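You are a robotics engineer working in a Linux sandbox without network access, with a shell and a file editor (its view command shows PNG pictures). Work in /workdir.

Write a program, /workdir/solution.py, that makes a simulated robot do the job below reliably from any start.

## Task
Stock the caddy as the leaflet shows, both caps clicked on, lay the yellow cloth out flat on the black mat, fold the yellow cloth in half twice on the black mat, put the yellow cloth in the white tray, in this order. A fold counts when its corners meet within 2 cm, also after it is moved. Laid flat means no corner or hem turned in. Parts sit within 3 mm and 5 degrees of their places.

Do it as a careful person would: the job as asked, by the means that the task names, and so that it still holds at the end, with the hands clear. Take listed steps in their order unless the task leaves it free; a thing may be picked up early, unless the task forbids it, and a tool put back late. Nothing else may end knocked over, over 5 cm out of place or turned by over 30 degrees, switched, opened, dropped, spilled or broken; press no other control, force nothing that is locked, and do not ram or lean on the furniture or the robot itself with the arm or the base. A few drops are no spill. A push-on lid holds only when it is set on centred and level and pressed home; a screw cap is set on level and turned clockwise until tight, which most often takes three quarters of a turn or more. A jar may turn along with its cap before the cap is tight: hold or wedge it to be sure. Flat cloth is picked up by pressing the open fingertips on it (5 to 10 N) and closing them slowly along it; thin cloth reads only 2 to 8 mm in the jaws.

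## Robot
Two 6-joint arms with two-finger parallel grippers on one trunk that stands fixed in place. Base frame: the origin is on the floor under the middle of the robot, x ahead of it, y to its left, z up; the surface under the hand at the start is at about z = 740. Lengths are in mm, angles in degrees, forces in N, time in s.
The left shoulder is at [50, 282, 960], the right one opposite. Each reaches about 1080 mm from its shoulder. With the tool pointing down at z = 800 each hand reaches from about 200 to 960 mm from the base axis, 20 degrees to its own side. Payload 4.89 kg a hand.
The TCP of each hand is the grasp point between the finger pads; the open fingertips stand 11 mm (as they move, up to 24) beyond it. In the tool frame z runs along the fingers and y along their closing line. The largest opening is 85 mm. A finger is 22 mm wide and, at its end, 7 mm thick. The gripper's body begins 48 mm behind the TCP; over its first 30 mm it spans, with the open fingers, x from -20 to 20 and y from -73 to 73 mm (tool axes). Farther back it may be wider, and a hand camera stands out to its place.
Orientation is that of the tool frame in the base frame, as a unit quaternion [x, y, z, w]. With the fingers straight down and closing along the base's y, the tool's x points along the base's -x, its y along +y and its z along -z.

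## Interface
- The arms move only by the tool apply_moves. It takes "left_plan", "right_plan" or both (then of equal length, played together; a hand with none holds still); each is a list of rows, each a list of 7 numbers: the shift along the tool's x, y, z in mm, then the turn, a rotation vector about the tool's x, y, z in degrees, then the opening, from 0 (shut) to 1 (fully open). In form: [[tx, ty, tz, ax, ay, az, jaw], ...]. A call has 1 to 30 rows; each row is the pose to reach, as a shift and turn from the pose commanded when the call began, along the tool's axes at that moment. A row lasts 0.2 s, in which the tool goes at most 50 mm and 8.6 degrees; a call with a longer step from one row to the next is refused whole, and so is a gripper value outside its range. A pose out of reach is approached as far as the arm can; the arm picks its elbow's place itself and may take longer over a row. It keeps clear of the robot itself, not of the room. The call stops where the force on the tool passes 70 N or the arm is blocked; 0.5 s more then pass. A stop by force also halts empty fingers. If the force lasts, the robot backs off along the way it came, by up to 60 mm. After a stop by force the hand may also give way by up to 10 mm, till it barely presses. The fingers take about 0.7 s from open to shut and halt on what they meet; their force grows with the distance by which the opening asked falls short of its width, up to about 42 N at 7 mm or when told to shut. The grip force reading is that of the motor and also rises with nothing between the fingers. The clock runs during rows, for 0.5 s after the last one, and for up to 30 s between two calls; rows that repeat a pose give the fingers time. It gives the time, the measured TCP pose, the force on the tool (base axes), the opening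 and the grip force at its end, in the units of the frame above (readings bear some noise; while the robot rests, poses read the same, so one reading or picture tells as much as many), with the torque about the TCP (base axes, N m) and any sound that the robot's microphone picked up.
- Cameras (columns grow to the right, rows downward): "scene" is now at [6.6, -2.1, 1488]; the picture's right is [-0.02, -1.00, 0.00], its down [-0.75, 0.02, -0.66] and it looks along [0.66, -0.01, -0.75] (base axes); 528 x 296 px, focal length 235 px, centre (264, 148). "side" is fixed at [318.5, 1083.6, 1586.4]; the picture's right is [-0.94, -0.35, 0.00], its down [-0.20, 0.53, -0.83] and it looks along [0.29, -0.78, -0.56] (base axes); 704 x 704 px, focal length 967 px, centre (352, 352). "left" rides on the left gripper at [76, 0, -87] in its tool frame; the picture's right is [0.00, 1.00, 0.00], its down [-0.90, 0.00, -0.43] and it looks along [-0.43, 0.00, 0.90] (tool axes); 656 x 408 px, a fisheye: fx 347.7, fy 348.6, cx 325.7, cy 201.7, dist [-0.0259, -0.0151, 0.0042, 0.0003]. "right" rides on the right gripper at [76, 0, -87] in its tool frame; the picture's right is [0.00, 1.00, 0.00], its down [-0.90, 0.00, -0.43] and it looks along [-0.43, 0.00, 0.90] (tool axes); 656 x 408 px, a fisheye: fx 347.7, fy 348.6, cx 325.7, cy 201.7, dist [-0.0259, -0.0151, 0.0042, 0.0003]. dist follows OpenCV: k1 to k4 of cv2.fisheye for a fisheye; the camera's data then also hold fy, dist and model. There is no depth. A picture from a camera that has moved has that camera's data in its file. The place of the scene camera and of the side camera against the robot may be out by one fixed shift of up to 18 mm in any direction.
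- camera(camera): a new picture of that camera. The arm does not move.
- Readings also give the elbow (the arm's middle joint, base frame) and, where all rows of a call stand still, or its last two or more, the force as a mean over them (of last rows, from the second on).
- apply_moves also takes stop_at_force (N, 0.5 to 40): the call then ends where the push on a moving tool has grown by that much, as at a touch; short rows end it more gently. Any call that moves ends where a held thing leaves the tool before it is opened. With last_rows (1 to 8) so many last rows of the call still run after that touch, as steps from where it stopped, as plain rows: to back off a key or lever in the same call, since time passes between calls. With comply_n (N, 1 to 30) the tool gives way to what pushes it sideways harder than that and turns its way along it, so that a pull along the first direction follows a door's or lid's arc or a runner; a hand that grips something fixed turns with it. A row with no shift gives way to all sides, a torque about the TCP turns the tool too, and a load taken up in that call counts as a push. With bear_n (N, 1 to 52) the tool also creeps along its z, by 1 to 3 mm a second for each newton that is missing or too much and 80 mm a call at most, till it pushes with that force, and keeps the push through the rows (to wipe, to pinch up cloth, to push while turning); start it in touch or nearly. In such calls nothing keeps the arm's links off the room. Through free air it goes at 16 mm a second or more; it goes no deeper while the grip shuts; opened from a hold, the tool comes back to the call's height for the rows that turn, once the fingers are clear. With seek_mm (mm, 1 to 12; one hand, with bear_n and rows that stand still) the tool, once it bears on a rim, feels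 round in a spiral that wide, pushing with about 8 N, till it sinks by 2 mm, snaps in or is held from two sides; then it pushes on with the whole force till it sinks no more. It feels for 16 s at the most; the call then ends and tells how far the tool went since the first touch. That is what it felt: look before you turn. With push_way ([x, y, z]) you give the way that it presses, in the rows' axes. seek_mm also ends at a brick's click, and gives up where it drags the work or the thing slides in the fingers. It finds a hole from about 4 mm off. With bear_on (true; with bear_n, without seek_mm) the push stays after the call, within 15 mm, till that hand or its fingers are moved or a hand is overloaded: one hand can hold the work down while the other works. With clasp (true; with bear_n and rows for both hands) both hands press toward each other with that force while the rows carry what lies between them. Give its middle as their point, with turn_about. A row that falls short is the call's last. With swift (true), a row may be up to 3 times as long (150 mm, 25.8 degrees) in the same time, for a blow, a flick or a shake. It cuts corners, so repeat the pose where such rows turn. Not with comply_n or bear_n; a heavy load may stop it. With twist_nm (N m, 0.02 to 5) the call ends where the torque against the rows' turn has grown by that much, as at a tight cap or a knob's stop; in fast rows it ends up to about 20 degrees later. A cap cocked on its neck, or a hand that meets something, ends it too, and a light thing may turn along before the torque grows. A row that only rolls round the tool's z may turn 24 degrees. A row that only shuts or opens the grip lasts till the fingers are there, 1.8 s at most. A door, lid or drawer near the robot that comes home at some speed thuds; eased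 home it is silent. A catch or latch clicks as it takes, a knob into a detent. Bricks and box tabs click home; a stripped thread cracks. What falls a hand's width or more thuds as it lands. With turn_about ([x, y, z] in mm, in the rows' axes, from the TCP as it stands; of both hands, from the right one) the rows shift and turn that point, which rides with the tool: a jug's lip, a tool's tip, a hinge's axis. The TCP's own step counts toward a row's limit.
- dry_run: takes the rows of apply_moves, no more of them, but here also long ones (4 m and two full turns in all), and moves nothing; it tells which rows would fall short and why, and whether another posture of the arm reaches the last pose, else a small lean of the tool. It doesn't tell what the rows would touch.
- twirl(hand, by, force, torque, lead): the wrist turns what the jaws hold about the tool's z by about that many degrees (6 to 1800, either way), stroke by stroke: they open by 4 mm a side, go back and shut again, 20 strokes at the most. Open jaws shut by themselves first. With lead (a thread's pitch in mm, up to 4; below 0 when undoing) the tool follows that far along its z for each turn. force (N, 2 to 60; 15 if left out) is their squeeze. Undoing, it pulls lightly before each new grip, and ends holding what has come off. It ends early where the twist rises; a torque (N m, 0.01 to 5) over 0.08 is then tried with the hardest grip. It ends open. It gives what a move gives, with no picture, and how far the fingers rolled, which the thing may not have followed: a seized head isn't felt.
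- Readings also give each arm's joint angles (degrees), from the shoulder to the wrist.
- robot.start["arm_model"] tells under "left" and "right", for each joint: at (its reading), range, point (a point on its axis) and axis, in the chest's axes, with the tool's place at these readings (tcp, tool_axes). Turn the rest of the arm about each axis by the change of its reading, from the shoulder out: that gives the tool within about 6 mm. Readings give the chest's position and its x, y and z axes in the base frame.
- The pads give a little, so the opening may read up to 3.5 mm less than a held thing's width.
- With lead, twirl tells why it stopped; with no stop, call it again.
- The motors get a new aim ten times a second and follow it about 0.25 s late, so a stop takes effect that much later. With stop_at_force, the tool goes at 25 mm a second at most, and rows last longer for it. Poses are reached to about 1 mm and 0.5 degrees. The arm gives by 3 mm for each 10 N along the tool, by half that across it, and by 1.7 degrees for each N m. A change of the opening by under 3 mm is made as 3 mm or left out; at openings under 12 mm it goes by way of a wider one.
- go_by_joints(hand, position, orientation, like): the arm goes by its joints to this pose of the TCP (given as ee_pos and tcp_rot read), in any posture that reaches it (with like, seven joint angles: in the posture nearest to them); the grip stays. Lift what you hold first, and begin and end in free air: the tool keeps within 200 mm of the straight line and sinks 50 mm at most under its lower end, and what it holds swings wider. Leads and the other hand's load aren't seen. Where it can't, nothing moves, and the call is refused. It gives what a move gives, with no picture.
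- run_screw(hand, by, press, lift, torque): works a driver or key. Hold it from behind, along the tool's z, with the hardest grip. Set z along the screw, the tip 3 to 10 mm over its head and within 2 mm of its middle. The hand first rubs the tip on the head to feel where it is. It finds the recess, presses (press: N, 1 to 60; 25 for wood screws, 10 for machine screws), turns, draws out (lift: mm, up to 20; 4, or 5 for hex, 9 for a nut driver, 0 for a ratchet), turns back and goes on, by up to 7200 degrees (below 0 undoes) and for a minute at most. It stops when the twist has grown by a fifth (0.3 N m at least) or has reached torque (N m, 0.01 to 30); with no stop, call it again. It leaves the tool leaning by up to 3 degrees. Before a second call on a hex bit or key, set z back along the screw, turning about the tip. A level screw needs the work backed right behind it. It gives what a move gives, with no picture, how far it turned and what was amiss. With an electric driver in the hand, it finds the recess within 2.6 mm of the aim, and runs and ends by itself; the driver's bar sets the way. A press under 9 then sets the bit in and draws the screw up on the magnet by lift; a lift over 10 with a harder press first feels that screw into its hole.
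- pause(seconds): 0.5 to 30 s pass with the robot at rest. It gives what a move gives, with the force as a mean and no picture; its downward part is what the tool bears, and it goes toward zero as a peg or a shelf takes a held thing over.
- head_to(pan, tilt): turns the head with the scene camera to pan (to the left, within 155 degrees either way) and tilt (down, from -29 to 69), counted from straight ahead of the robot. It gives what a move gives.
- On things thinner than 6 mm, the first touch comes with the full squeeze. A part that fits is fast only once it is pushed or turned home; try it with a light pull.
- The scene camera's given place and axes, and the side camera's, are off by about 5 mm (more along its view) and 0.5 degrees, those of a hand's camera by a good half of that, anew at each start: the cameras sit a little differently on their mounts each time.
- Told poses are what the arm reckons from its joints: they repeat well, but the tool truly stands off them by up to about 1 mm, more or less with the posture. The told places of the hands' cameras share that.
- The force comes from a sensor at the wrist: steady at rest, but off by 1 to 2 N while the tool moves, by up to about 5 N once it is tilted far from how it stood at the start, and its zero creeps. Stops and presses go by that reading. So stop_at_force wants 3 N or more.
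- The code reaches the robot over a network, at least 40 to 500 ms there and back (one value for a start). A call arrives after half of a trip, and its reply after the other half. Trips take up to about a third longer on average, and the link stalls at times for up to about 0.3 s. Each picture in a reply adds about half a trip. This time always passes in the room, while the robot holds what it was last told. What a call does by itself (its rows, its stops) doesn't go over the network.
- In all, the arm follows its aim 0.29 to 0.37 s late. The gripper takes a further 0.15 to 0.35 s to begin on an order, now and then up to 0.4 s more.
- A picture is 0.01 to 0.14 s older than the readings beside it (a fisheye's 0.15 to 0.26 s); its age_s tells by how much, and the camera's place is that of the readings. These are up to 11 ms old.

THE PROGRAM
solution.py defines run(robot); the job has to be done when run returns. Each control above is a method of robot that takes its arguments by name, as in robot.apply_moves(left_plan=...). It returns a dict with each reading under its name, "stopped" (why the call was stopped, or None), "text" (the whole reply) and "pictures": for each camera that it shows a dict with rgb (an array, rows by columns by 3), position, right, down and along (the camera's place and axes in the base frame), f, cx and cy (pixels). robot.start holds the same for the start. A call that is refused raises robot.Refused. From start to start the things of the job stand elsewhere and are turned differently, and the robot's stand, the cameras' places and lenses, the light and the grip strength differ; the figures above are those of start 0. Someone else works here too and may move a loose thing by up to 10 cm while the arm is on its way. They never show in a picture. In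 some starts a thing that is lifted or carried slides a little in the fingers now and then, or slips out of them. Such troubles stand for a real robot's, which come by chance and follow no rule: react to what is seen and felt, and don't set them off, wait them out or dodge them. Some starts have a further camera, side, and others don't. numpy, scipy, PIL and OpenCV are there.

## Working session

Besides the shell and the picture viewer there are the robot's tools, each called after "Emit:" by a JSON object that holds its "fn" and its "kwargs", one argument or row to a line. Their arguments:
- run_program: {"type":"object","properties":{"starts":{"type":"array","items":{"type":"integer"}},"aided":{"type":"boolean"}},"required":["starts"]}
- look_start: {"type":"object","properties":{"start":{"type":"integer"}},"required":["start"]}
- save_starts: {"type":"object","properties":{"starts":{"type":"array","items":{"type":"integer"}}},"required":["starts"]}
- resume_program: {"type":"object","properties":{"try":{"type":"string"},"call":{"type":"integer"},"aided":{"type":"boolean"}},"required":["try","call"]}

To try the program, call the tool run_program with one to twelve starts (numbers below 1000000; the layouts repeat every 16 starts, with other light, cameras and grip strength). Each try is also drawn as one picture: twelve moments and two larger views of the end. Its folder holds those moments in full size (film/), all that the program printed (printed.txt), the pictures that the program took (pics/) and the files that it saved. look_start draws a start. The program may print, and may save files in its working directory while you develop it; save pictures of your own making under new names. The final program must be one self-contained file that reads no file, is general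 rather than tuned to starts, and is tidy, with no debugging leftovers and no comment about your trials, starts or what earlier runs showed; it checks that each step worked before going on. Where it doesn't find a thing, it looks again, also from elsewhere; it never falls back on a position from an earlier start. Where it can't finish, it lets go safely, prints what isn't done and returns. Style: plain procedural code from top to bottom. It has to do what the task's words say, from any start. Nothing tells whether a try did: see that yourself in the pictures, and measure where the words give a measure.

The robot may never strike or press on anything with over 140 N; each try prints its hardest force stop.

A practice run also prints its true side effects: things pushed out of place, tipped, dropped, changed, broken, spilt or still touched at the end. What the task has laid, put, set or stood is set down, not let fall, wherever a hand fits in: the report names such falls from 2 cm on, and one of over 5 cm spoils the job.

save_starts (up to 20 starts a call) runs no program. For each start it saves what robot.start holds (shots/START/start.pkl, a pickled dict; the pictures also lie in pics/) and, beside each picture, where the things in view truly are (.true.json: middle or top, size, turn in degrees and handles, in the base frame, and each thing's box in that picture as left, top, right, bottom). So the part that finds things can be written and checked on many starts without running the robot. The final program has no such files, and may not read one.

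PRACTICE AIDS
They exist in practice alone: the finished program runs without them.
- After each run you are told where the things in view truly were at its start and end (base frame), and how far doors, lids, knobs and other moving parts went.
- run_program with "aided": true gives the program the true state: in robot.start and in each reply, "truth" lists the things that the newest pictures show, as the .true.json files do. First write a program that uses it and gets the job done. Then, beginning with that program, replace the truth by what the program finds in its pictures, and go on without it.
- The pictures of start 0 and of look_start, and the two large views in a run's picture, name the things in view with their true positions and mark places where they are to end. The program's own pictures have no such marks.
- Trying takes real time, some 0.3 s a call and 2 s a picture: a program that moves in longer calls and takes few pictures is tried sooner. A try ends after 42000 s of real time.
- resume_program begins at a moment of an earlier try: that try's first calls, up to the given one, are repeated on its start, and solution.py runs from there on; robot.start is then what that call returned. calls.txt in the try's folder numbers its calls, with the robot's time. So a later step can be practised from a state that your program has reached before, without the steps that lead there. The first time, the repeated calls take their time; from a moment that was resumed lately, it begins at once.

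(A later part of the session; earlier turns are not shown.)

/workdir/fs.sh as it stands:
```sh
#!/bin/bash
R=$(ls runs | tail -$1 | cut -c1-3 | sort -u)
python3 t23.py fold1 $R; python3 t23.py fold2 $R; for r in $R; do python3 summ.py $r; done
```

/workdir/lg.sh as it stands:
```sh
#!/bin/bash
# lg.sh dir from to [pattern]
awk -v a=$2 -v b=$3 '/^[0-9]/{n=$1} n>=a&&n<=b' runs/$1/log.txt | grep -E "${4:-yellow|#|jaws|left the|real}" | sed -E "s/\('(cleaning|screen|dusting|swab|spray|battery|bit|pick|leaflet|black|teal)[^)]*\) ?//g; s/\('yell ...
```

Emit:
{"fn": "run_program", "kwargs": {
  "starts": [241,242,243,244,246,247,249,250,252,253,254,255],
  "aided": true
}}

```text
start 241: the program ran to its end; ended at 737 s after 348 calls; force stops 0; side effects: none; picture: runs/115_start241/film.png
truly, at the start (base frame, mm): cleaning caddy middle [785.0, 301.0, 756.0], turned 97.0 degrees; screen spray middle [609.0, 378.0, 792.0], turned -163.0 degrees; dusting brush middle [498.0, 273.0, 787.0], turned -13.0 degrees; swab tube middle [697.0, 299.0, 773.0], turned -139.0 degrees; spray cap middle [516.0, 366.0, 754.0], turned -176.0 degrees; swab tube top middle [608.0, 277.0, 750.0], turned -98.0 degrees; yellow cloth middle [972.0, -387.0, 757.0], its own corners [[955.0, -403.0, 741.0], [1066.0, -358.0, 741.0], [1033.0, -310.0, 741.0], [826.0, -426.0, 741.0]], 32% lying open; black mat top [704.0, -37.0, 742.0], turned -88.0 degrees; white tray top [649.0, -404.0, 744.0], turned -88.0 degrees; white tray middle [649.0, -404.0, 752.0], turned -88.0 degrees; battery packet middle [606.0, -586.0, 748.0], turned 5.0 degrees; bit packet middle [726.0, -581.0, 748.0], turned -2.0 degrees
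truly, at the end (base frame, mm): cleaning caddy middle [785.0, 301.0, 756.0], turned 97.0 degrees; screen spray middle [791.0, 255.0, 798.0], turned -163.0 degrees; dusting brush middle [784.0, 304.0, 793.0], turned -13.0 degrees; swab tube middle [780.0, 349.0, 779.0], turned -137.0 degrees; spray cap middle [791.0, 255.0, 840.0], turned -179.0 degrees; swab tube top middle [780.0, 349.0, 813.0], turned -97.0 degrees; yellow cloth middle [657.0, -412.0, 748.0], its own corners [[584.0, -346.0, 747.0], [585.0, -346.0, 745.0], [585.0, -345.0, 756.0], [586.0, -338.0, 750.0]], 26% lying open; black mat top [704.0, -37.0, 742.0], turned -88.0 degrees; white tray top [649.0, -404.0, 744.0], turned -88.0 degrees; white tray middle [649.0, -404.0, 752.0], turned -88.0 degrees; battery packet middle [606.0, -586.0, 748.0], turned 5.0 degrees; bit packet middle [726.0, -581.0, 748.0], turned -2.0 degrees; teal kit box right front ear middle [581.0, -770.0, 741.0], turned to -0.0 degrees (shut 90.0, open 0.0)
truly, parts that move: teal kit box right front ear turns from 90 (shut) to 0 (open) degrees: -0 at the start, -0 to -0 on the way, -0 at the end; teal kit box inner wall turns from 90 (shut) to 0 (open) degrees: -0 at the start, -0 to -0 on the way, -0 at the end; teal kit box wall top turns from 90 (shut) to 0 (open) degrees: -0 at the start, -0 to -0 on the way, -0 at the end; teal kit box left front ear turns from 90 (shut) to 0 (open) degrees: -0 at the start, -0 to -0 on the way, -0 at the end; teal kit box front wall turns from 90 (shut) to 0 (open) degrees: -0 at the start, -0 to -0 on the way, -0 at the end
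Done.

start 242: the program ran to its end; ended at 1059 s after 465 calls; force stops 0; side effects: none; picture: runs/115_start242/film.png
truly, at the start (base frame, mm): cleaning caddy middle [677.0, 258.0, 758.0], turned 86.0 degrees; screen spray middle [513.0, 321.0, 792.0], turned 173.0 degrees; dusting brush middle [488.0, 430.0, 787.0], turned -172.0 degrees; swab tube middle [534.0, 393.0, 773.0], turned 75.0 degrees; spray cap middle [438.0, 427.0, 754.0], turned 144.0 degrees; swab tube top middle [859.0, 337.0, 750.0], turned -33.0 degrees; yellow cloth middle [823.0, -295.0, 760.0], its own corners [[805.0, -305.0, 741.0], [910.0, -273.0, 742.0], [814.0, -351.0, 761.0], [718.0, -346.0, 741.0]], 20% lying open; black mat top [618.0, -2.0, 742.0], turned -94.0 degrees; white tray top [523.0, -361.0, 744.0], turned -94.0 degrees; white tray middle [523.0, -361.0, 752.0], turned -94.0 degrees; leaflet middle [969.0, 24.0, 873.0], turned -94.0 degrees
truly, at the end (base frame, mm): cleaning caddy middle [677.0, 258.0, 758.0], turned 86.0 degrees; screen spray middle [675.0, 212.0, 800.0], turned 174.0 degrees; dusting brush middle [677.0, 260.0, 794.0], turned 112.0 degrees; swab tube middle [681.0, 305.0, 780.0], turned 74.0 degrees; spray cap middle [675.0, 213.0, 843.0], turned 144.0 degrees; swab tube top middle [681.0, 306.0, 813.0], turned -32.0 degrees; yellow cloth middle [530.0, -363.0, 748.0], its own corners [[464.0, -287.0, 745.0], [467.0, -286.0, 747.0], [471.0, -285.0, 748.0], [471.0, -287.0, 750.0]], 27% lying open; black mat top [618.0, -2.0, 742.0], turned -94.0 degrees; white tray top [523.0, -361.0, 744.0], turned -94.0 degrees; battery packet middle [461.0, -537.0, 748.0], turned -1.0 degrees; white tray middle [523.0, -361.0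, 752.0], turned -94.0 degrees; bit packet middle [581.0, -545.0, 748.0], turned -8.0 degrees; teal kit box inner wall middle [547.0, -667.0, 741.0], turned to -0.0 degrees (shut 90.0, open 0.0); pick tin middle [676.0, -552.0, 748.0], turned -94.0 degrees; teal kit box right front ear middle [416.0, -717.0, 741.0], turned to -0.0 degrees (shut 90.0, open 0.0); teal kit box wall top middle [545.0, -696.0, 741.0], turned to -0.0 degrees (shut 90.0, open 0.0)
truly, parts that move: teal kit box inner wall turns from 90 (shut) to 0 (open) degrees: -0 at the start, -0 to -0 on the way, -0 at the end; teal kit box right front ear turns from 90 (shut) to 0 (open) degrees: -0 at the start, -0 to -0 on the way, -0 at the end; teal kit box wall top turns from 90 (shut) to 0 (open) degrees: -0 at the start, -0 to -0 on the way, -0 at the end; teal kit box left front ear turns from 90 (shut) to 0 (open) degrees: -0 at the start, -0 to -0 on the way, -0 at the end; teal kit box front wall turns from 90 (shut) to 0 (open) degrees: -0 at the start, -0 to -0 on the way, -0 at the end
Done.

start 243: the program ran to its end; ended at 1120 s after 471 calls; force stops 0; side effects: none; picture: runs/115_start243/film.png
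truly, at the start (base frame, mm): cleaning caddy middle [652.0, 300.0, 757.0], turned -166.0 degrees; screen spray middle [610.0, 388.0, 792.0], turned 44.0 degrees; dusting brush middle [839.0, 375.0, 787.0], turned -45.0 degrees; swab tube middle [518.0, 348.0, 773.0], turned -36.0 degrees; spray cap middle [454.0, 295.0, 754.0], turned -43.0 degrees; swab tube top middle [647.0, 449.0, 750.0], turned 175.0 degrees; yellow cloth middle [899.0, -352.0, 759.0], its own corners [[884.0, -367.0, 741.0], [1001.0, -331.0, 742.0], [897.0, -388.0, 775.0], [792.0, -400.0, 741.0]], 21% lying open; black mat top [683.0, 35.0, 742.0], turned -83.0 degrees; white tray top [658.0, -336.0, 744.0], turned -83.0 degrees; white tray middle [658.0, -336.0, 752.0], turned -83.0 degrees
truly, at the end (base frame, mm): cleaning caddy middle [652.0, 300.0, 757.0], turned -166.0 degrees; screen spray middle [699.0, 313.0, 799.0], turned 43.0 degrees; dusting brush middle [651.0, 301.0, 794.0], turned -45.0 degrees; swab tube middle [608.0, 289.0, 781.0], turned 25.0 degrees; spray cap middle [699.0, 314.0, 841.0], turned -35.0 degrees; swab tube top middle [607.0, 290.0, 814.0], turned 176.0 degrees; yellow cloth middle [665.0, -338.0, 748.0], its own corners [[585.0, -274.0, 745.0], [594.0, -278.0, 753.0], [592.0, -273.0, 748.0], [588.0, -272.0, 746.0]], 27% lying open; black mat top [683.0, 35.0, 742.0], turned -83.0 degrees; white tray top [658.0, -336.0, 744.0], turned -83.0 degrees; battery packet middle [630.0, -520.0, 748.0], turned 10.0 degrees; white tray middle [658.0, -336.0, 752.0], turned -83.0 degrees; bit packet middle [749.0, -506.0, 748.0], turned 3.0 degrees; teal kit box right front ear middle [619.0, -705.0, 741.0], turned to -0.0 degrees (shut 90.0, open 0.0); teal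 kit box inner wall middle [739.0, -632.0, 741.0], turned to -0.0 degrees (shut 90.0, open 0.0)
truly, parts that move: teal kit box right front ear turns from 90 (shut) to 0 (open) degrees: -0 at the start, -0 to -0 on the way, -0 at the end; teal kit box inner wall turns from 90 (shut) to 0 (open) degrees: -0 at the start, -0 to -0 on the way, -0 at the end; teal kit box wall top turns from 90 (shut) to 0 (open) degrees: -0 at the start, -0 to -0 on the way, -0 at the end; teal kit box front wall turns from 90 (shut) to 0 (open) degrees: -0 at the start, -0 to -0 on the way, -0 at the end; teal kit box left front ear turns from 90 (shut) to 0 (open) degrees: -0 at the start, -0 to -0 on the way, -0 at the end
Done.

start 244: the program ran to its end; ended at 690 s after 378 calls; force stops 0; side effects: none; picture: runs/115_start244/film.png
truly, at the start (base frame, mm): cleaning caddy middle [605.0, 376.0, 756.0], turned -113.0 degrees; screen spray middle [434.0, 412.0, 792.0], turned 98.0 degrees; dusting brush middle [440.0, 339.0, 787.0], turned 55.0 degrees; swab tube middle [496.0, 359.0, 773.0], turned -36.0 degrees; spray cap middle [350.0, 437.0, 754.0], turned -151.0 degrees; swab tube top middle [504.0, 408.0, 750.0], turned -60.0 degrees; yellow cloth middle [838.0, -318.0, 760.0], its own corners [[835.0, -335.0, 741.0], [942.0, -280.0, 742.0], [858.0, -372.0, 768.0], [723.0, -353.0, 741.0]], 22% lying open; black mat top [584.0, 41.0, 742.0], turned -86.0 degrees; white tray top [540.0, -329.0, 744.0], turned -86.0 degrees; white tray middle [540.0, -329.0, 752.0], turned -86.0 degrees; leaflet middle [937.0, 81.0, 873.0], turned -85.0 degrees
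truly, at the end (base frame, mm): cleaning caddy middle [605.0, 376.0, 756.0], turned -113.0 degrees; screen spray middle [623.0, 419.0, 797.0], turned 98.0 degrees; dusting brush middle [604.0, 374.0, 793.0], turned 65.0 degrees; swab tube middle [587.0, 332.0, 779.0], turned -37.0 degrees; spray cap middle [623.0, 419.0, 840.0], turned -154.0 degrees; swab tube top middle [587.0, 332.0, 813.0], turned -56.0 degrees; yellow cloth middle [547.0, -332.0, 748.0], its own corners [[470.0, -270.0, 747.0], [472.0, -271.0, 745.0], [471.0, -271.0, 755.0], [474.0, -263.0, 750.0]], 26% lying open; black mat top [584.0, 41.0, 742.0], turned -86.0 degrees; white tray top [540.0, -329.0, 744.0], turned -86.0 degrees; battery packet middle [503.0, -512.0, 748.0], turned 7.0 degrees; white tray middle [540.0, -329.0, 752.0], turned -86.0 degrees; bit packet middle [622.0, -503.0, 748.0], turned 0.0 degrees; teal kit box inner wall middle [606.0, -628.0, 741.0], turned to -0.0 degrees (shut 90.0, open 0.0); teal kit box right front ear middle [483.0, -696.0, 741.0], turned to -0.0 degrees (shut 90.0, open 0.0); teal kit box wall top middle [608.0, -657.0, 741.0], turned to -0.0 degrees (shut 90.0, open 0.0); pick tin middle [717.0, -496.0, 748.0], turned -86.0 degrees
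truly, parts that move: teal kit box inner wall turns from 90 (shut) to 0 (open) degrees: -0 at the start, -0 to -0 on the way, -0 at the end; teal kit box right front ear turns from 90 (shut) to 0 (open) degrees: -0 at the start, -0 to -0 on the way, -0 at the end; teal kit box wall top turns from 90 (shut) to 0 (open) degrees: -0 at the start, -0 to -0 on the way, -0 at the end; teal kit box left front ear turns from 90 (shut) to 0 (open) degrees: -0 at the start, -0 to -0 on the way, -0 at the end; teal kit box front wall turns from 90 (shut) to 0 (open) degrees: -0 at the start, -0 to -0 on the way, -0 at the end
Done.

start 246: the program ran to its end; ended at 762 s after 360 calls; force stops 0; side effects: none; picture: runs/115_start246/film.png
truly, at the start (base frame, mm): cleaning caddy middle [575.0, 273.0, 758.0], turned 92.0 degrees; screen spray middle [444.0, 349.0, 792.0], turned -5.0 degrees; dusting brush middle [384.0, 336.0, 787.0], turned -24.0 degrees; swab tube middle [483.0, 403.0, 773.0], turned 154.0 degrees; spray cap middle [559.0, 406.0, 754.0], turned 136.0 degrees; swab tube top middle [789.0, 355.0, 750.0], turned 104.0 degrees; yellow cloth middle [755.0, -411.0, 769.0], its own corners [[744.0, -405.0, 741.0], [828.0, -366.0, 744.0], [693.0, -391.0, 748.0], [647.0, -396.0, 742.0]], 20% lying open; black mat top [558.0, -3.0, 742.0], turned -97.0 degrees; white tray top [445.0, -357.0, 744.0], turned -97.0 degrees; white tray middle [445.0, -357.0, 752.0], turned -97.0 degrees; pick tin middle [587.0, -555.0, 748.0], turned -97.0 degrees; bit packet middle [493.0, -544.0, 748.0], turned -11.0 degrees; battery packet middle [374.0, -529.0, 748.0], turned -4.0 degrees; teal kit box inner wall middle [453.0, -664.0, 741.0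], turned to -0.0 degrees (shut 90.0, open 0.0)
truly, at the end (base frame, mm): cleaning caddy middle [575.0, 273.0, 758.0], turned 92.0 degrees; screen spray middle [578.0, 226.0, 800.0], turned 45.0 degrees; dusting brush middle [574.0, 276.0, 794.0], turned -24.0 degrees; swab tube middle [574.0, 319.0, 780.0], turned 156.0 degrees; spray cap middle [578.0, 227.0, 842.0], turned 136.0 degrees; swab tube top middle [574.0, 320.0, 813.0], turned 107.0 degrees; yellow cloth middle [449.0, -359.0, 748.0], its own corners [[386.0, -281.0, 745.0], [384.0, -284.0, 745.0], [389.0, -287.0, 758.0], [389.0, -278.0, 750.0]], 27% lying open; black mat top [558.0, -3.0, 742.0], turned -97.0 degrees; white tray top [445.0, -357.0, 744.0], turned -97.0 degrees; white tray middle [445.0, -357.0, 752.0], turned -97.0 degrees; battery packet middle [374.0, -529.0, 748.0], turned -4.0 degrees; bit packet middle [493.0, -544.0, 748.0], turned -11.0 degrees; pick tin middle [587.0, -555.0, 748.0], turned -97.0 degrees; teal kit box inner wall middle [453.0, -664.0, 741.0], turned to -0.0 degrees (shut 90.0, open 0.0); teal kit box wall top middle [450.0, -692.0, 741.0], turned to -0.0 degrees (shut 90.0, open 0.0); teal kit box front wall middle [447.0, -721.0, 741.0], turned to -0.0 degrees (shut 90.0, open 0.0)
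truly, parts that move: teal kit box inner wall turns from 90 (shut) to 0 (open) degrees: -0 at the start, -0 to -0 on the way, -0 at the end; teal kit box wall top turns from 90 (shut) to 0 (open) degrees: -0 at the start, -0 to -0 on the way, -0 at the end; teal kit box front wall turns from 90 (shut) to 0 (open) degrees: -0 at the start, -0 to -0 on the way, -0 at the end; teal kit box left front ear turns from 90 (shut) to 0 (open) degrees: -0 at the start, -0 to -0 on the way, -0 at the end; teal kit box right front ear turns from 90 (shut) to 0 (open) degrees: -0 at the start, -0 to -0 on the way, -0 at the end
Done.

start 247: the program ran to its end; ended at 1648 s after 736 calls; force stops 0; side effects: polish cloth is still touched; picture: runs/115_start247/film.png
truly, at the start (base frame, mm): cleaning caddy middle [762.0, 356.0, 756.0], turned -176.0 degrees; screen spray middle [602.0, 297.0, 792.0], turned -162.0 degrees; dusting brush middle [596.0, 376.0, 787.0], turned -50.0 degrees; swab tube middle [529.0, 302.0, 773.0], turned -17.0 degrees; spray cap middle [476.0, 247.0, 754.0], turned -140.0 degrees; swab tube top middle [539.0, 361.0, 750.0], turned 76.0 degrees; yellow cloth middle [883.0, -337.0, 763.0], its own corners [[873.0, -345.0, 741.0], [982.0, -318.0, 742.0], [879.0, -392.0, 774.0], [778.0, -367.0, 741.0]], 23% lying open; black mat top [697.0, -37.0, 742.0], turned -90.0 degrees; white tray top [626.0, -402.0, 744.0], turned -90.0 degrees; white tray middle [626.0, -402.0, 752.0], turned -90.0 degrees; battery packet middle [576.0, -582.0, 748.0], turned 3.0 degrees; bit packet middle [696.0, -582.0, 748.0], turned -4.0 degrees
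truly, at the end (base frame, mm): cleaning caddy middle [762.0, 356.0, 756.0], turned -176.0 degrees; screen spray middle [809.0, 359.0, 797.0], turned -121.0 degrees; dusting brush middle [760.0, 356.0, 793.0], turned -50.0 degrees; swab tube middle [716.0, 353.0, 779.0], turned -17.0 degrees; spray cap middle [809.0, 359.0, 840.0], turned -139.0 degrees; swab tube top middle [716.0, 353.0, 813.0], turned 77.0 degrees; yellow cloth middle [592.0, -106.0, 755.0], its own corners [[458.0, -108.0, 743.0], [453.0, -36.0, 759.0], [678.0, -99.0, 743.0], [706.0, -141.0, 751.0]], 46% lying open; black mat top [697.0, -37.0, 742.0], turned -90.0 degrees; white tray top [626.0, -402.0, 744.0], turned -90.0 degrees; white tray middle [626.0, -402.0, 752.0], turned -90.0 degrees; leaflet middle [1052.0, 12.0, 873.0], turned -90.0 degrees; bit packet middle [696.0, -582.0, 748.0], turned -4.0 degrees
truly, parts that move: teal kit box right front ear turns from 90 (shut) to 0 (open) degrees: -0 at the start, -0 to -0 on the way, -0 at the end; teal kit box inner wall turns from 90 (shut) to 0 (open) degrees: -0 at the start, -0 to -0 on the way, -0 at the end; teal kit box wall top turns from 90 (shut) to 0 (open) degrees: -0 at the start, -0 to -0 on the way, -0 at the end
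Not done: time

start 249: the program ran to its end; ended at 204 s after 71 calls; force stops 0; side effects: cd spray on the floor; picture: runs/115_start249/film.png
truly, at the start (base frame, mm): cleaning caddy middle [606.0, 279.0, 756.0], turned -42.0 degrees; screen spray middle [373.0, 345.0, 792.0], turned 1.0 degrees; dusting brush middle [487.0, 252.0, 787.0], turned 44.0 degrees; swab tube middle [698.0, 179.0, 773.0], turned 6.0 degrees; spray cap middle [400.0, 204.0, 754.0], turned -92.0 degrees; swab tube top middle [405.0, 256.0, 750.0], turned -113.0 degrees; yellow cloth middle [755.0, -367.0, 760.0], its own corners [[737.0, -380.0, 741.0], [836.0, -323.0, 742.0], [739.0, -433.0, 755.0], [671.0, -440.0, 743.0]], 19% lying open; black mat top [556.0, -87.0, 742.0], turned -88.0 degrees; white tray top [498.0, -454.0, 744.0], turned -88.0 degrees; white tray middle [498.0, -454.0, 752.0], turned -88.0 degrees; bit packet middle [574.0, -631.0, 748.0], turned -2.0 degrees; pick tin middle [668.0, -628.0, 748.0], turned -88.0 degrees; leaflet middle [917.0, -17.0, 873.0], turned -88.0 degrees; battery packet middle [454.0, -635.0, 748.0], turned 5.0 degrees
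truly, at the end (base frame, mm): cleaning caddy middle [606.0, 279.0, 756.0], turned -42.0 degrees; screen spray middle [657.0, 656.0, 17.0], turned -44.0 degrees; dusting brush middle [487.0, 252.0, 787.0], turned 44.0 degrees; swab tube middle [698.0, 179.0, 773.0], turned 6.0 degrees; spray cap middle [400.0, 204.0, 754.0], turned -92.0 degrees; swab tube top middle [405.0, 256.0, 750.0], turned -113.0 degrees; yellow cloth middle [755.0, -367.0, 760.0], its own corners [[737.0, -380.0, 741.0], [836.0, -323.0, 742.0], [739.0, -433.0, 755.0], [671.0, -440.0, 743.0]], 19% lying open; black mat top [556.0, -87.0, 742.0], turned -88.0 degrees; white tray top [498.0, -454.0, 744.0], turned -88.0 degrees; white tray middle [498.0, -454.0, 752.0], turned -88.0 degrees; battery packet middle [454.0, -635.0, 748.0], turned 5.0 degrees; leaflet middle [917.0, -17.0, 873.0], turned -88.0 degrees; bit packet middle [574.0, -631.0, 748.0], turned -2.0 degrees; pick tin middle [668.0, -628.0, 748.0], turned -88.0 degrees; teal kit box inner wall middle [553.0, -756.0, 741.0], turned to -0.0 degrees (shut 90.0, open 0.0); teal kit box wall top middle [553.0, -785.0, 741.0], turned to -0.0 degrees (shut 90.0, open 0.0)
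truly, parts that move: teal kit box inner wall turns from 90 (shut) to 0 (open) degrees: -0 at the start, -0 to -0 on the way, -0 at the end; teal kit box wall top turns from 90 (shut) to 0 (open) degrees: -0 at the start, -0 to -0 on the way, -0 at the end
Not done: the spray could not be put in its place

start 250: the program ran to its end; ended at 680 s after 354 calls; force stops 0; side effects: none; picture: runs/115_start250/film.png
truly, at the start (base frame, mm): cleaning caddy middle [627.0, 406.0, 756.0], turned -164.0 degrees; screen spray middle [761.0, 353.0, 792.0], turned 1.0 degrees; dusting brush middle [484.0, 330.0, 787.0], turned -70.0 degrees; swab tube middle [700.0, 296.0, 773.0], turned 176.0 degrees; spray cap middle [567.0, 301.0, 754.0], turned 152.0 degrees; swab tube top middle [476.0, 413.0, 750.0], turned 157.0 degrees; yellow cloth middle [932.0, -305.0, 765.0], its own corners [[919.0, -321.0, 742.0], [1030.0, -302.0, 742.0], [907.0, -366.0, 741.0], [839.0, -339.0, 741.0]], 19% lying open; black mat top [652.0, 14.0, 742.0], turned -88.0 degrees; white tray top [597.0, -354.0, 744.0], turned -88.0 degrees; white tray middle [597.0, -354.0, 752.0], turned -88.0 degrees; battery packet middle [555.0, -536.0, 748.0], turned 5.0 degrees; bit packet middle [675.0, -531.0, 748.0], turned -2.0 degrees
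truly, at the end (base frame, mm): cleaning caddy middle [627.0, 405.0, 756.0], turned -164.0 degrees; screen spray middle [672.0, 418.0, 797.0], turned 1.0 degrees; dusting brush middle [625.0, 405.0, 792.0], turned -71.0 degrees; swab tube middle [583.0, 392.0, 779.0], turned 176.0 degrees; spray cap middle [672.0, 418.0, 840.0], turned 131.0 degrees; swab tube top middle [583.0, 392.0, 813.0], turned 156.0 degrees; yellow cloth middle [601.0, -354.0, 748.0], its own corners [[528.0, -287.0, 745.0], [532.0, -290.0, 751.0], [531.0, -285.0, 749.0], [526.0, -286.0, 746.0]], 27% lying open; black mat top [652.0, 14.0, 742.0], turned -88.0 degrees; white tray top [597.0, -354.0, 744.0], turned -88.0 degrees; battery packet middle [555.0, -536.0, 748.0], turned 5.0 degrees; white tray middle [597.0, -354.0, 752.0], turned -88.0 degrees; bit packet middle [675.0, -531.0, 748.0], turned -2.0 degrees; teal kit box right front ear middle [530.0, -719.0, 741.0], turned to -0.0 degrees (shut 90.0, open 0.0); teal kit box inner wall middle [655.0, -656.0, 741.0], turned to -0.0 degrees (shut 90.0, open 0.0); teal kit box wall top middle [656.0, -684.0, 741.0], turned to -0.0 degrees (shut 90.0, open 0.0); pick tin middle [770.0, -527.0, 748.0], turned -88.0 degrees
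truly, parts that move: teal kit box right front ear turns from 90 (shut) to 0 (open) degrees: -0 at the start, -0 to -0 on the way, -0 at the end; teal kit box inner wall turns from 90 (shut) to 0 (open) degrees: -0 at the start, -0 to -0 on the way, -0 at the end; teal kit box wall top turns from 90 (shut) to 0 (open) degrees: -0 at the start, -0 to -0 on the way, -0 at the end; teal kit box front wall turns from 90 (shut) to 0 (open) degrees: -0 at the start, -0 to -0 on the way, -0 at the end; teal kit box left front ear turns from 90 (shut) to 0 (open) degrees: -0 at the start, -0 to -0 on the way, -0 at the end
Done.

start 252: the program ran to its end; ended at 655 s after 343 calls; force stops 0; side effects: none; picture: runs/115_start252/film.png
truly, at the start (base frame, mm): cleaning caddy middle [772.0, 423.0, 756.0], turned -150.0 degrees; screen spray middle [655.0, 368.0, 792.0], turned -106.0 degrees; dusting brush middle [443.0, 408.0, 787.0], turned 29.0 degrees; swab tube middle [428.0, 331.0, 773.0], turned -173.0 degrees; spray cap middle [544.0, 409.0, 754.0], turned -91.0 degrees; swab tube top middle [552.0, 459.0, 750.0], turned 160.0 degrees; yellow cloth middle [827.0, -258.0, 762.0], its own corners [[810.0, -275.0, 741.0], [918.0, -250.0, 742.0], [744.0, -300.0, 756.0], [725.0, -297.0, 741.0]], 17% lying open; black mat top [621.0, 53.0, 742.0], turned -87.0 degrees; white tray top [568.0, -315.0, 744.0], turned -87.0 degrees; white tray middle [568.0, -315.0, 752.0], turned -87.0 degrees; battery packet middle [527.0, -497.0, 748.0], turned 6.0 degrees; bit packet middle [647.0, -491.0, 748.0], turned -1.0 degrees; pick tin middle [742.0, -487.0, 748.0], turned -87.0 degrees
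truly, at the end (base frame, mm): cleaning caddy middle [772.0, 423.0, 756.0], turned -150.0 degrees; screen spray middle [813.0, 446.0, 797.0], turned -106.0 degrees; dusting brush middle [769.0, 421.0, 793.0], turned 29.0 degrees; swab tube middle [732.0, 399.0, 779.0], turned -173.0 degrees; spray cap middle [813.0, 446.0, 840.0], turned -121.0 degrees; swab tube top middle [732.0, 399.0, 813.0], turned 160.0 degrees; yellow cloth middle [575.0, -319.0, 750.0], its own corners [[507.0, -247.0, 748.0], [509.0, -249.0, 753.0], [515.0, -243.0, 751.0], [506.0, -249.0, 750.0]], 26% lying open; black mat top [621.0, 53.0, 742.0], turned -87.0 degrees; white tray top [568.0, -315.0, 744.0], turned -87.0 degrees; battery packet middle [527.0, -497.0, 748.0], turned 6.0 degrees; white tray middle [568.0, -315.0, 752.0], turned -87.0 degrees; bit packet middle [647.0, -491.0, 748.0], turned -1.0 degrees; teal kit box right front ear middle [503.0, -680.0, 741.0], turned to -0.0 degrees (shut 90.0, open 0.0); teal kit box inner wall middle [628.0, -616.0, 741.0], turned to -0.0 degrees (shut 90.0, open 0.0); teal kit box wall top middle [629.0, -645.0, 741.0], turned to -0.0 degrees (shut 90.0, open 0.0); teal kit box front wall middle [630.0, -674.0, 741.0], turned to -0.0 degrees (shut 90.0, open 0.0)
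truly, parts that move: teal kit box right front ear turns from 90 (shut) to 0 (open) degrees: -0 at the start, -0 to -0 on the way, -0 at the end; teal kit box inner wall turns from 90 (shut) to 0 (open) degrees: -0 at the start, -0 to -0 on the way, -0 at the end; teal kit box wall top turns from 90 (shut) to 0 (open) degrees: -0 at the start, -0 to -0 on the way, -0 at the end; teal kit box front wall turns from 90 (shut) to 0 (open) degrees: -0 at the start, -0 to -0 on the way, -0 at the end
Done.

start 253: the program ran to its end; ended at 304 s after 174 calls; force stops 0; side effects: polish cloth on the floor; picture: runs/115_start253/film.png
truly, at the start (base frame, mm): cleaning caddy middle [632.0, 345.0, 756.0], turned -159.0 degrees; screen spray middle [446.0, 381.0, 792.0], turned 48.0 degrees; dusting brush middle [457.0, 293.0, 787.0], turned -67.0 degrees; swab tube middle [377.0, 400.0, 773.0], turned -48.0 degrees; spray cap middle [508.0, 278.0, 754.0], turned -163.0 degrees; swab tube top middle [502.0, 353.0, 750.0], turned 119.0 degrees; yellow cloth middle [763.0, -336.0, 758.0], its own corners [[743.0, -331.0, 741.0], [867.0, -298.0, 742.0], [777.0, -389.0, 743.0], [666.0, -419.0, 741.0]], 25% lying open; black mat top [602.0, -15.0, 742.0], turned -90.0 degrees; white tray top [530.0, -380.0, 744.0], turned -90.0 degrees; white tray middle [530.0, -380.0, 752.0], turned -90.0 degrees; pick tin middle [693.0, -561.0, 748.0], turned -90.0 degrees; bit packet middle [598.0, -560.0, 748.0], turned -4.0 degrees; battery packet middle [478.0, -559.0, 748.0], turned 3.0 degrees
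truly, at the end (base frame, mm): cleaning caddy middle [632.0, 345.0, 756.0], turned -159.0 degrees; screen spray middle [677.0, 362.0, 797.0], turned 27.0 degrees; dusting brush middle [630.0, 344.0, 792.0], turned -62.0 degrees; swab tube middle [588.0, 328.0, 779.0], turned -47.0 degrees; spray cap middle [677.0, 362.0, 840.0], turned -167.0 degrees; swab tube top middle [588.0, 328.0, 813.0], turned 122.0 degrees; yellow cloth middle [331.0, 79.0, 9.0], its own corners [[473.0, 80.0, 1.0], [280.0, -48.0, 30.0], [214.0, 8.0, 19.0], [421.0, 105.0, 1.0]], 41% lying open; black mat top [602.0, -15.0, 742.0], turned -90.0 degrees; white tray top [530.0, -380.0, 744.0], turned -90.0 degrees
truly, parts that move: teal kit box inner wall turns from 90 (shut) to 0 (open) degrees: -0 at the start, -0 to -0 on the way, -0 at the end; teal kit box right front ear turns from 90 (shut) to 0 (open) degrees: -0 at the start, -0 to -0 on the way, -0 at the end; teal kit box wall top turns from 90 (shut) to 0 (open) degrees: -0 at the start, -0 to -0 on the way, -0 at the end; teal kit box left front ear turns from 90 (shut) to 0 (open) degrees: -0 at the start, -0 to -0 on the way, -0 at the end
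Not done: the yellow cloth was not found

start 254: the program ran to its end; ended at 714 s after 362 calls; force stops 0; side effects: none; picture: runs/115_start254/film.png
truly, at the start (base frame, mm): cleaning caddy middle [775.0, 217.0, 757.0], turned 93.0 degrees; screen spray middle [610.0, 330.0, 792.0], turned 144.0 degrees; dusting brush middle [677.0, 277.0, 787.0], turned -35.0 degrees; swab tube middle [703.0, 333.0, 773.0], turned -41.0 degrees; spray cap middle [567.0, 251.0, 754.0], turned 165.0 degrees; swab tube top middle [557.0, 370.0, 750.0], turned 129.0 degrees; yellow cloth middle [826.0, -423.0, 762.0], its own corners [[796.0, -440.0, 744.0], [894.0, -421.0, 742.0], [773.0, -426.0, 756.0], [731.0, -474.0, 741.0]], 23% lying open; black mat top [674.0, -55.0, 742.0], turned -97.0 degrees; white tray top [562.0, -409.0, 744.0], turned -97.0 degrees; white tray middle [562.0, -409.0, 752.0], turned -97.0 degrees; bit packet middle [610.0, -596.0, 748.0], turned -11.0 degrees; battery packet middle [491.0, -582.0, 748.0], turned -4.0 degrees; pick tin middle [705.0, -608.0, 748.0], turned -97.0 degrees
truly, at the end (base frame, mm): cleaning caddy middle [775.0, 217.0, 757.0], turned 93.0 degrees; screen spray middle [778.0, 170.0, 800.0], turned 145.0 degrees; dusting brush middle [775.0, 219.0, 794.0], turned -35.0 degrees; swab tube middle [774.0, 264.0, 780.0], turned -42.0 degrees; spray cap middle [778.0, 171.0, 842.0], turned 166.0 degrees; swab tube top middle [774.0, 265.0, 813.0], turned 130.0 degrees; yellow cloth middle [569.0, -414.0, 748.0], its own corners [[508.0, -334.0, 748.0], [511.0, -333.0, 749.0], [508.0, -336.0, 750.0], [508.0, -337.0, 745.0]], 26% lying open; black mat top [674.0, -55.0, 742.0], turned -97.0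 degrees; white tray top [562.0, -409.0, 744.0], turned -97.0 degrees; white tray middle [562.0, -409.0, 752.0], turned -97.0 degrees; battery packet middle [491.0, -582.0, 748.0], turned -4.0 degrees; bit packet middle [610.0, -596.0, 748.0], turned -11.0 degrees; teal kit box inner wall middle [571.0, -716.0, 741.0], turned to -0.0 degrees (shut 90.0, open 0.0); pick tin middle [705.0, -608.0, 748.0], turned -97.0 degrees; teal kit box right front ear middle [437.0, -760.0, 741.0], turned to -0.0 degrees (shut 90.0, open 0.0); teal kit box wall top middle [568.0, -745.0, 741.0], turned to -0.0 degrees (shut 90.0, open 0.0)
truly, parts that move: teal kit box inner wall turns from 90 (shut) to 0 (open) degrees: -0 at the start, -0 to -0 on the way, -0 at the end; teal kit box right front ear turns from 90 (shut) to 0 (open) degrees: -0 at the start, -0 to -0 on the way, -0 at the end; teal kit box wall top turns from 90 (shut) to 0 (open) degrees: -0 at the start, -0 to -0 on the way, -0 at the end; teal kit box left front ear turns from 90 (shut) to 0 (open) degrees: -0 at the start, -0 to -0 on the way, -0 at the end; teal kit box front wall turns from 90 (shut) to 0 (open) degrees: -0 at the start, -0 to -0 on the way, -0 at the end
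Done.

start 255: the program ran to its end; ended at 826 s after 370 calls; force stops 0; side effects: none; picture: runs/115_start255/film.png
truly, at the start (base frame, mm): cleaning caddy middle [550.0, 444.0, 756.0], turned -81.0 degrees; screen spray middle [352.0, 342.0, 792.0], turned -21.0 degrees; dusting brush middle [625.0, 437.0, 787.0], turned -32.0 degrees; swab tube middle [418.0, 347.0, 773.0], turned 76.0 degrees; spray cap middle [478.0, 422.0, 754.0], turned 66.0 degrees; swab tube top middle [388.0, 451.0, 750.0], turned -26.0 degrees; yellow cloth middle [877.0, -245.0, 762.0], its own corners [[864.0, -262.0, 742.0], [975.0, -243.0, 742.0], [850.0, -294.0, 756.0], [776.0, -287.0, 741.0]], 19% lying open; black mat top [599.0, 79.0, 742.0], turned -84.0 degrees; white tray top [567.0, -291.0, 744.0], turned -84.0 degrees; white tray middle [567.0, -291.0, 752.0], turned -84.0 degrees; leaflet middle [942.0, 180.0, 873.0], turned -82.0 degrees
truly, at the end (base frame, mm): cleaning caddy middle [550.0, 444.0, 756.0], turned -81.0 degrees; screen spray middle [543.0, 490.0, 797.0], turned -56.0 degrees; dusting brush middle [550.0, 441.0, 793.0], turned -97.0 degrees; swab tube middle [558.0, 397.0, 779.0], turned 75.0 degrees; spray cap middle [543.0, 490.0, 840.0], turned 141.0 degrees; swab tube top middle [558.0, 397.0, 813.0], turned -25.0 degrees; yellow cloth middle [576.0, -299.0, 748.0], its own corners [[501.0, -237.0, 745.0], [502.0, -238.0, 749.0], [505.0, -228.0, 752.0], [508.0, -238.0, 762.0]], 26% lying open; black mat top [599.0, 79.0, 742.0], turned -84.0 degrees; white tray top [567.0, -291.0, 744.0], turned -84.0 degrees; battery packet middle [535.0, -475.0, 748.0], turned 9.0 degrees; white tray middle [567.0, -291.0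, 752.0], turned -84.0 degrees; bit packet middle [655.0, -463.0, 748.0], turned 2.0 degrees; teal kit box right front ear middle [521.0, -660.0, 741.0], turned to -0.0 degrees (shut 90.0, open 0.0); teal kit box inner wall middle [642.0, -589.0, 741.0], turned to -0.0 degrees (shut 90.0, open 0.0); teal kit box wall top middle [645.0, -617.0, 741.0], turned to -0.0 degrees (shut 90.0, open 0.0); teal kit box front wall middle [648.0, -647.0, 741.0], turned to -0.0 degrees (shut 90.0, open 0.0)
truly, parts that move: teal kit box right front ear turns from 90 (shut) to 0 (open) degrees: -0 at the start, -0 to -0 on the way, -0 at the end; teal kit box inner wall turns from 90 (shut) to 0 (open) degrees: -0 at the start, -0 to -0 on the way, -0 at the end; teal kit box wall top turns from 90 (shut) to 0 (open) degrees: -0 at the start, -0 to -0 on the way, -0 at the end; teal kit box front wall turns from 90 (shut) to 0 (open) degrees: -0 at the start, -0 to -0 on the way, -0 at the end; teal kit box left front ear turns from 90 (shut) to 0 (open) degrees: -0 at the start, -0 to -0 on the way, -0 at the end
Done.
```

```bash
cd /workdir; ./fs.sh 1
```

```text
115:241 over [20,18] droop [[-22,13,-3],[-19,-14,-7]] jaws [[-14,11,20],[-13,-10,19]] land [[34,12],[25,-10]] gap [[10,-6,1],[1,-3,1]]
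115:242 over [21,20] droop [[-17,17,-9],[-17,-12,-12]] jaws [[-14,5,21],[-13,-10,19]] land [[30,12],[22,-10]] gap [[7,-8,-3],[-4,-2,8]]
115:243 over [20,20] droop [[-17,14,-14],[-20,-11,-3]] jaws [[-12,13,19],[-13,-10,18]] land [[34,13],[26,-10]] gap [[10,-5,4],[-1,-2,1]]
115:244 over [19,21] droop [[-19,17,-1],[-22,-15,-6]] jaws [[-12,15,16],[-14,-14,20]] land [[31,12],[26,-12]] gap [[7,-5,3],[1,-4,1]]
115:246 over [21,21] droop [[-21,12,-2],[-21,-11,-5]] jaws [[-13,11,19],[-13,-10,18]] land [[33,9],[21,-10]] gap [[6,-6,1],[-1,-1,1]]
115:250 over [20,22] droop [[-17,14,-8],[-23,-10,1]] jaws [[-12,14,18],[-13,-10,19]] land [[30,16],[27,-10]] gap [[7,-3,1],[0,-1,1]]
115:252 over [17,20] droop [[-9,12,10],[-23,-13,-9]] jaws [[-8,13,12],[-15,-9,21]] land [[17,12],[25,-12]] gap [[-4,-5,2],[2,0,3]]
115:254 over [19,19] droop [[-16,13,-9],[-12,-15,-17]] jaws [[-12,10,17],[-13,-13,18]] land [[29,10],[25,-11]] gap [[5,-7,1],[-1,-4,8]]
115:255 over [18,21] droop [[-18,15,2],[-20,-11,-11]] jaws [[-11,13,16],[-14,-8,20]] land [[22,17],[24,-8]] gap [[1,-2,2],[-1,0,4]]
115:241 over [20,19] droop [[-19,13,-16],[-18,20,-7]] jaws [[-13,12,19],[-14,15,22]] land [[29,17],[32,21]] far [[0,0,0],[0,0,2]] near [[9,-8,9],[12,-4,3]] max 15
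115:242 over [19,22] droop [[-20,15,-5],[-18,18,-4]] jaws [[-13,15,18],[-12,17,16]] land [[25,19],[27,20]] far [[-1,1,0],[1,-1,3]] near [[1,-5,5],[3,-4,3]] max 8
115:243 over [21,22] droop [[-19,15,-7],[-19,21,-1]] jaws [[-11,12,16],[-10,19,16]] land [[25,18],[27,22]] far [[1,-1,1],[-1,1,0]] near [[-3,-5,6],[0,0,2]] max 9
115:244 over [21,23] droop [[-14,22,-14],[-19,16,-9]] jaws [[-14,18,18],[-15,14,20]] land [[25,22],[32,18]] far [[-1,-1,0],[1,1,2]] near [[2,-2,7],[9,-6,2]] max 11
115:246 over [20,21] droop [[-14,16,-17],[-16,20,-7]] jaws [[-2,14,1],[-14,12,21]] land [[18,15],[30,19]] far [[-2,1,0],[2,-1,1]] near [[-8,-8,18],[5,-4,4]] max 21
115:250 over [21,22] droop [[-16,18,-7],[-15,21,-5]] jaws [[-10,16,14],[-10,18,16]] land [[24,18],[28,21]] far [[0,0,0],[0,0,2]] near [[-1,-7,5],[2,-5,3]] max 9
115:252 over [20,20] droop [[-15,18,-9],[-15,13,-7]] jaws [[-10,16,14],[-10,11,16]] land [[26,19],[27,14]] far [[0,-1,3],[0,1,6]] near [[4,-6,8],[6,-10,7]] max 13
115:254 over [20,22] droop [[-23,19,-8],[-19,17,-5]] jaws [[-15,16,19],[-13,14,19]] land [[26,23],[27,18]] far [[-2,0,0],[2,0,4]] near [[3,-3,5],[5,-7,3]] max 10
115:255 over [19,22] droop [[-9,11,-15],[-17,14,-6]] jaws [[-11,9,15],[-13,12,20]] land [[24,12],[32,16]] far [[0,0,0],[0,0,4]] near [[3,-12,16],[11,-8,9]] max 20
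241  | open r2 t2 l2 s329 t2 r2 s252 t2 l2 s261 >99@242 | fold1 LEFT@249 >100@255g296 l2r2 >52@275g12 | fold2 LEFT@282 >52@288g292 l2r3 >27@308g15 | tray LEFT@318 >26@324g15 l4r4 >26@347g11
242  | open r3 t10 t5 l0 t5 l2 s334 t14 t12 t9 t6 r2 s335 t17 t4 r2 s342 t5 r2 s253 t3 l2 s254 >99@356 | fold1 LEFT@363 >99@369g291 l2r2 >50@389g10 | fold2 LEFT@396 >52@406g293 l2r3 >27@426g8 | tray LEFT@435 >26@441g12 l4r5 >27@464g9
243  | open r2 t13 t4 t14 t2 l2 s338 t3 r2 s249 t2 l2 s269 >100@351 | fold1 >98@369g292 l2r2 >50@389g12 | fold2 LEFT@396 >51@406g291 l2r2 >26@426g9 | tray LEFT@435 >26@447g10 l4r4 >27@470g13
244  | open r2 t2 l2 s292 t2 r2 s260 t2 l2 s261 >100@273 | fold1 LEFT@280 >99@286g294 l2r2 >50@306g9 | fold2 LEFT@313 >50@319g293 l2r2 >26@339g11 | tray LEFT@348 >26@354g11 l4r4 >26@377g10
246  | open r2 t2 l2 s352 t2 r2 s257 t2 l2 s261 SHORT:lay_down@233 SHORT:rise@234 SHORT:rise@235 SHORT:rise@236 SHORT:rise@239 >100@243 | fold1 LEFT@250 >100@260g296 l2r2 >50@280g9 | fold2 LEFT@287 >51@297g289 l3r2 >27@317g21 | tray LEFT@326 >27@336g23 l4r5 >27@359g15
247  | open r0 r48 r2 t9 t8 l0 t8 SHORT:hover@209 t7 l0 t7 l1 s243 t2 t2 r1 s297 t2 r2 s256 t10 t2 l1 s380 t2 r3 s331 t2 r1 s260 t2 l2 s249 >97@425 | hem LEFT@432 >97@438 l1r2 >97@458 | open r0 r48 r2 t15 t9 l3 s267 t3 r2 s222 t11 t29 t13 t15 t11 l2 s363 t8 t5 r4 s273 t5 r1 s228 t2 l2 s254 >98@667 | hem >97@681 l1r2 >98@701 | open r0 r48 r2 t8
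249 
250  | open r8 t10 t7 l2 s327 t6 r2 s237 t2 l2 s252 >99@245 | fold1 LEFT@252 >99@258g293 l2r2 >50@278g8 | fold2 LEFT@285 >51@291g289 l3r2 >26@311g9 | tray LEFT@320 >26@330g9 l4r5 >27@353g9
252  | open r2 t3 l2 s323 t2 r2 s267 t6 l2 s244 >98@238 | fold1 LEFT@245 >98@251g288 l2r2 >51@271g7 | fold2 LEFT@278 >51@284g290 l2r2 >27@304g13 | tray LEFT@313 >26@319g12 l4r5 >26@342g11
253  | open r2
254  | open r2 t14 t2 l2 s290 t3 r2 s254 t2 l2 s265 >98@245 | fold1 LEFT@252 >99@262g289 l2r2 >50@282g9 | fold2 LEFT@289 >51@299g296 l2r2 >26@319g10 | tray LEFT@328 >26@338g9 l4r4 >26@361g6
255  | open r3 t7 t9 t2 l2 s356 t2 r2 s251 t2 l2 s258 >99@253 | fold1 LEFT@260 >99@270g291 l2r2 >50@290g4 | fold2 LEFT@297 >51@307g292 l2r2 >26@327g20 | tray LEFT@336 >26@346g23 l4r4 >26@369g18
```

```bash
cd /workdir && echo 249; ./lg.sh 115_start249 20 45 '.' | cut -c1-140; echo 253; ./lg.sh 115_start253 148 165 '.' | cut -c1-140; echo 247; ./lg.sh 115_start247 420 705 'flat' ; echo 246; ./lg.sh 115_start246 230 241 '.'
```

```text
249
20 CAM left calibrate_on_caddy/look_both_ways
  # calibrated [606.3  279.55 772.48] -41.77 [ 0.38 -0.33  0.  ] 0.91 [ 0.79  0.62 -1.81  0.28 -0.54  0.3 ]
  # part spray 0.59 [372.57 345.33 740.14] [ 0. -0.  1.]
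  # part brush 0.63 [486.53 253.23 740.2 ] [ 0. -0.  1.]
  # part tube 0.82 [698.65 181.51 740.09] [ 0. -0.  1.]
  # part white cap 0.83 [399.43 204.51 740.08] [-0.  0.  1.]
  # part red top 0.79 [404.11 256.11 740.14] [0. 0. 1.]
21 pick_part/go_through 29 t53 6s l [372,344,886] F[1,0,-1] w52.4 g0  
22 CAM left stock_caddy/pick_part
  # hover spray 0.64 [373.15 345.31 740.05] 40.00
23 come_down/go_through 2 t54 1s l [372,345,866] F[0,0,0] w52.4 g0  
24 come_down/go_through 13 t58 2s l [373,346,809] F[0,0,0] w52.4 g0  
25 CAM left stock_caddy/pick_part
  # between spray 0.72 [373.16 345.01 740.01] 0.67 [373.4 346.  809]
26 pick_part/go_through 1 t59 1s l [373,345,809] F[1,1,0] w52.4 g0  
27 pick_part/jaws 1 t62 2s l [373,345,809] F[1,1,0] w33.6 g27  
28 rise/go_through 4 t63 1s l [373,343,935] F[0,0,-1] w22.8 g0 row 4 (left hand): the held thing left the tool; the commanded p 
29 let_go/jaws 1 t65 1s l [373,344,935] F[0,0,-1] w38.9 g0  thud,thud
30 survey/go_through 11 t68 2s l [411,351,999] F[1,0,1] w38.9 g0  
31 CAM left stock_caddy/survey 
32 survey/go_through 7 t70 1s l [558,210,1016] F[0,1,0] w38.9 g0  
33 CAM left stock_caddy/survey
34 survey/go_through 7 t73 1s l [681,362,998] F[1,0,0] w38.9 g0  
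35 CAM left stock_caddy/survey
  # caddy 0.77 [605.91 280.35 772.5 ] -41.80 0.66
  # part spray 0.19 [769.41 381.34 739.99] [ 0. -0.  1.]
  # part brush 0.62 [486.46 252.8  740.21] [0. 0. 1.]
  # part tube 0.81 [698.51 181.54 740.08] [0. 0. 1.]
  # part white cap 0.82 [399.45 204.27 740.07] [-0. -0.  1.]
  # part red top 0.76 [404.28 255.56 740.16] [-0. -0.  1.]
36 survey/go_through 17 t82 5s l [688,246,1013] F[1,1,0] w38.9 g0  
37 CAM left stock_caddy/survey
38 survey/go_through 8 t84 2s l [452,239,1000] F[2,1,0] w38.9 g0  
39 CAM left stock_caddy/survey
40 survey/go_through 10 t88 2s l [470,-90,1003] F[1,2,0] w38.9 g0  
41 CAM left stock_caddy/survey
42 survey/go_through 6 t90 1s l [635,-64,1010] F[1,0,0] w38.9 g0  
43 CAM left stock_caddy/survey
  # part spray 0.37 [835.61  91.87 759.55] [-0.15  0.98 -0.09]
  # part brush 0.56 [486.03 253.32 740.3 ] [ 0. -0.  1.]
  # part tube 0.66 [698.15 181.04 740.12] [0. 0. 1.]
  # part white cap 0.77 [399.77 205.   740.08] [0. 0. 1.]
  # part red top 0.68 [404.4  256.65 740.19] [0. 0. 1.]
44 survey/go_through 17 t125 19s l [410,351,999] F[1,0,1] w38.9 g0  
45 CAM left stock_caddy/survey
253
148 see_cloth/go_through 10 t265 2s r [498,-63,1074] F[0,0,0] w85.1 g0  
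149 CAM right fold_and_put_away/see_cloth
150 see_cloth/go_through 6 t267 1s r [666,-84,1083] F[0,-1,0] w85.1 g0  
151 CAM right fold_and_put_away/see_cloth
152 see_cloth/go_through 9 t270 2s r [742,-345,1102] F[0,-1,-1] w85.1 g0  
153 CAM right fold_and_put_away/see_cloth
  # outline 3 True 0.24 [  38.26 -397.07] [ 266.01 -258.03]
  # TRUE [[743,-331,741],[867,-298,742],[777,-389,743],[666,-419,741]] 0.25 803.00 CENTRE 751.10 -343.28 gaps [67,115,117,128,128,235]
  # DO open
  # anywhere [  66.69 -396.24] 0.00
154 hover/go_through 8 t273 2s r [680,-374,812] F[0,0,0] w47.9 g0  
155 hover/go_through 8 t275 6s r [681,-374,775] F[0,-1,0] w48.4 g0  
156 CAM right spread_cloth/take_anywhere [[743,-331,741],[867,-298,742],[780,-391,744],[669,-420,741]],0.25,805.0)
  # still there 1.00 133
157 take_anywhere/jaws 1 t277 9s r [681,-374,775] F[1,0,0] w1.7 g23  
158 shift/go_through 3 t278 5s r [681,-374,788] F[0,-1,0] w1.7 g23  
159 CAM right spread_cloth/take_anywhere [[743,-332,741],[868,-296,742],[780,-391,744],[671,-421,741]],0.25,802.0)
160 park/go_through 1 t279 3s l [430,439,1000] F[0,-1,0] w85.1 g0  
161 carry/go_through 30 t286 23s r [365,43,1153] F[0,0,0] w0.3 g23  
162 carry/go_through 2 t287 3s r [365,43,1153] F[0,0,0] w0.3 g23  
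163 leave_cloth/jaws 1 t289 7s l [429,440,1000] F[0,0,0] w50.4 g0 r [365,43,1154] F[0,-1,0] w50.1 g0  
164 park/go_through 1 t290 5s l [429,439,999] F[-1,0,0] w85.1 g0  
165 see_cloth/go_through 7 t293 7s r [499,-63,1076] F[0,0,0] w50.1 g0  
247
  # flat? 1.01 [289.3  295.57 292.67 289.77] [3.23 0.98 2.28 1.03] [ 0.45  9.69  1.49 19.8 ]
  # flat? 1.02 [295.87 293.23 293.61 291.51] [1.16 3.   1.15 1.66] [ 8.6   1.23 20.99  0.65]
  # flat? 1.01 [292.79 290.14 290.8  291.31] [1.98 1.44 2.39 1.47] [ 3.84  4.9  11.85  4.02]
  # flat? 1.01 [294.04 291.87 291.22 290.71] [2.19 0.93 2.3  0.87] [ 2.54  5.13 11.58  2.45]
246
230 CAM left open_out/lay_down [[423,-175,770],[705,-226,747],[741,68,743],[450,93,769]],1,770.0)
231 CAM right open_out/lay_down
232 lay_down/jaws 1 t508 5s l [453,100,773] F[1,-2,0] w21.8 g0 r [420,-175,774] F[-1,1,-2] w22.1 g0  
233 lay_down/go_through 6 t510 3s l [434,123,798] F[0,-2,0] w21.8 g0 r [398,-192,793] F[-1,1,-2] w21.8 g0   right hand out of reach,approached as f
234 rise/go_through 6 t511 1s l [435,123,815] F[0,-2,0] w21.8 g0 r [398,-192,793] F[-2,0,-2] w21.8 g0   right hand out of reach,approached as f
235 rise/go_through 6 t512 1s l [434,123,829] F[0,-2,0] w21.8 g0 r [398,-192,793] F[-1,0,-2] w21.8 g0   right hand out of reach,approached as f
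236 rise/go_through 6 t513 1s l [434,123,841] F[0,-2,0] w21.8 g0 r [398,-192,793] F[-1,0,-2] w21.8 g0   right hand out of reach,approached as f
237 rise/go_through 2 t514 1s l [434,123,900] F[0,-2,0] w21.8 g0  
238 park/go_through 22 t519 3s l [430,439,999] F[1,-1,0] w85.3 g0  
239 rise/go_through 3 t520 1s r [398,-192,793] F[-1,1,-2] w21.8 g0   right hand out of reach,approached as f
240 see_cloth/go_through 14 t524 2s r [450,-31,1076] F[1,0,1] w21.8 g0  
241 CAM right stand_back/see_cloth [[413,-182,746],[705,-226,747],[741,68,743],[447,103,749]],1,749.0)
```

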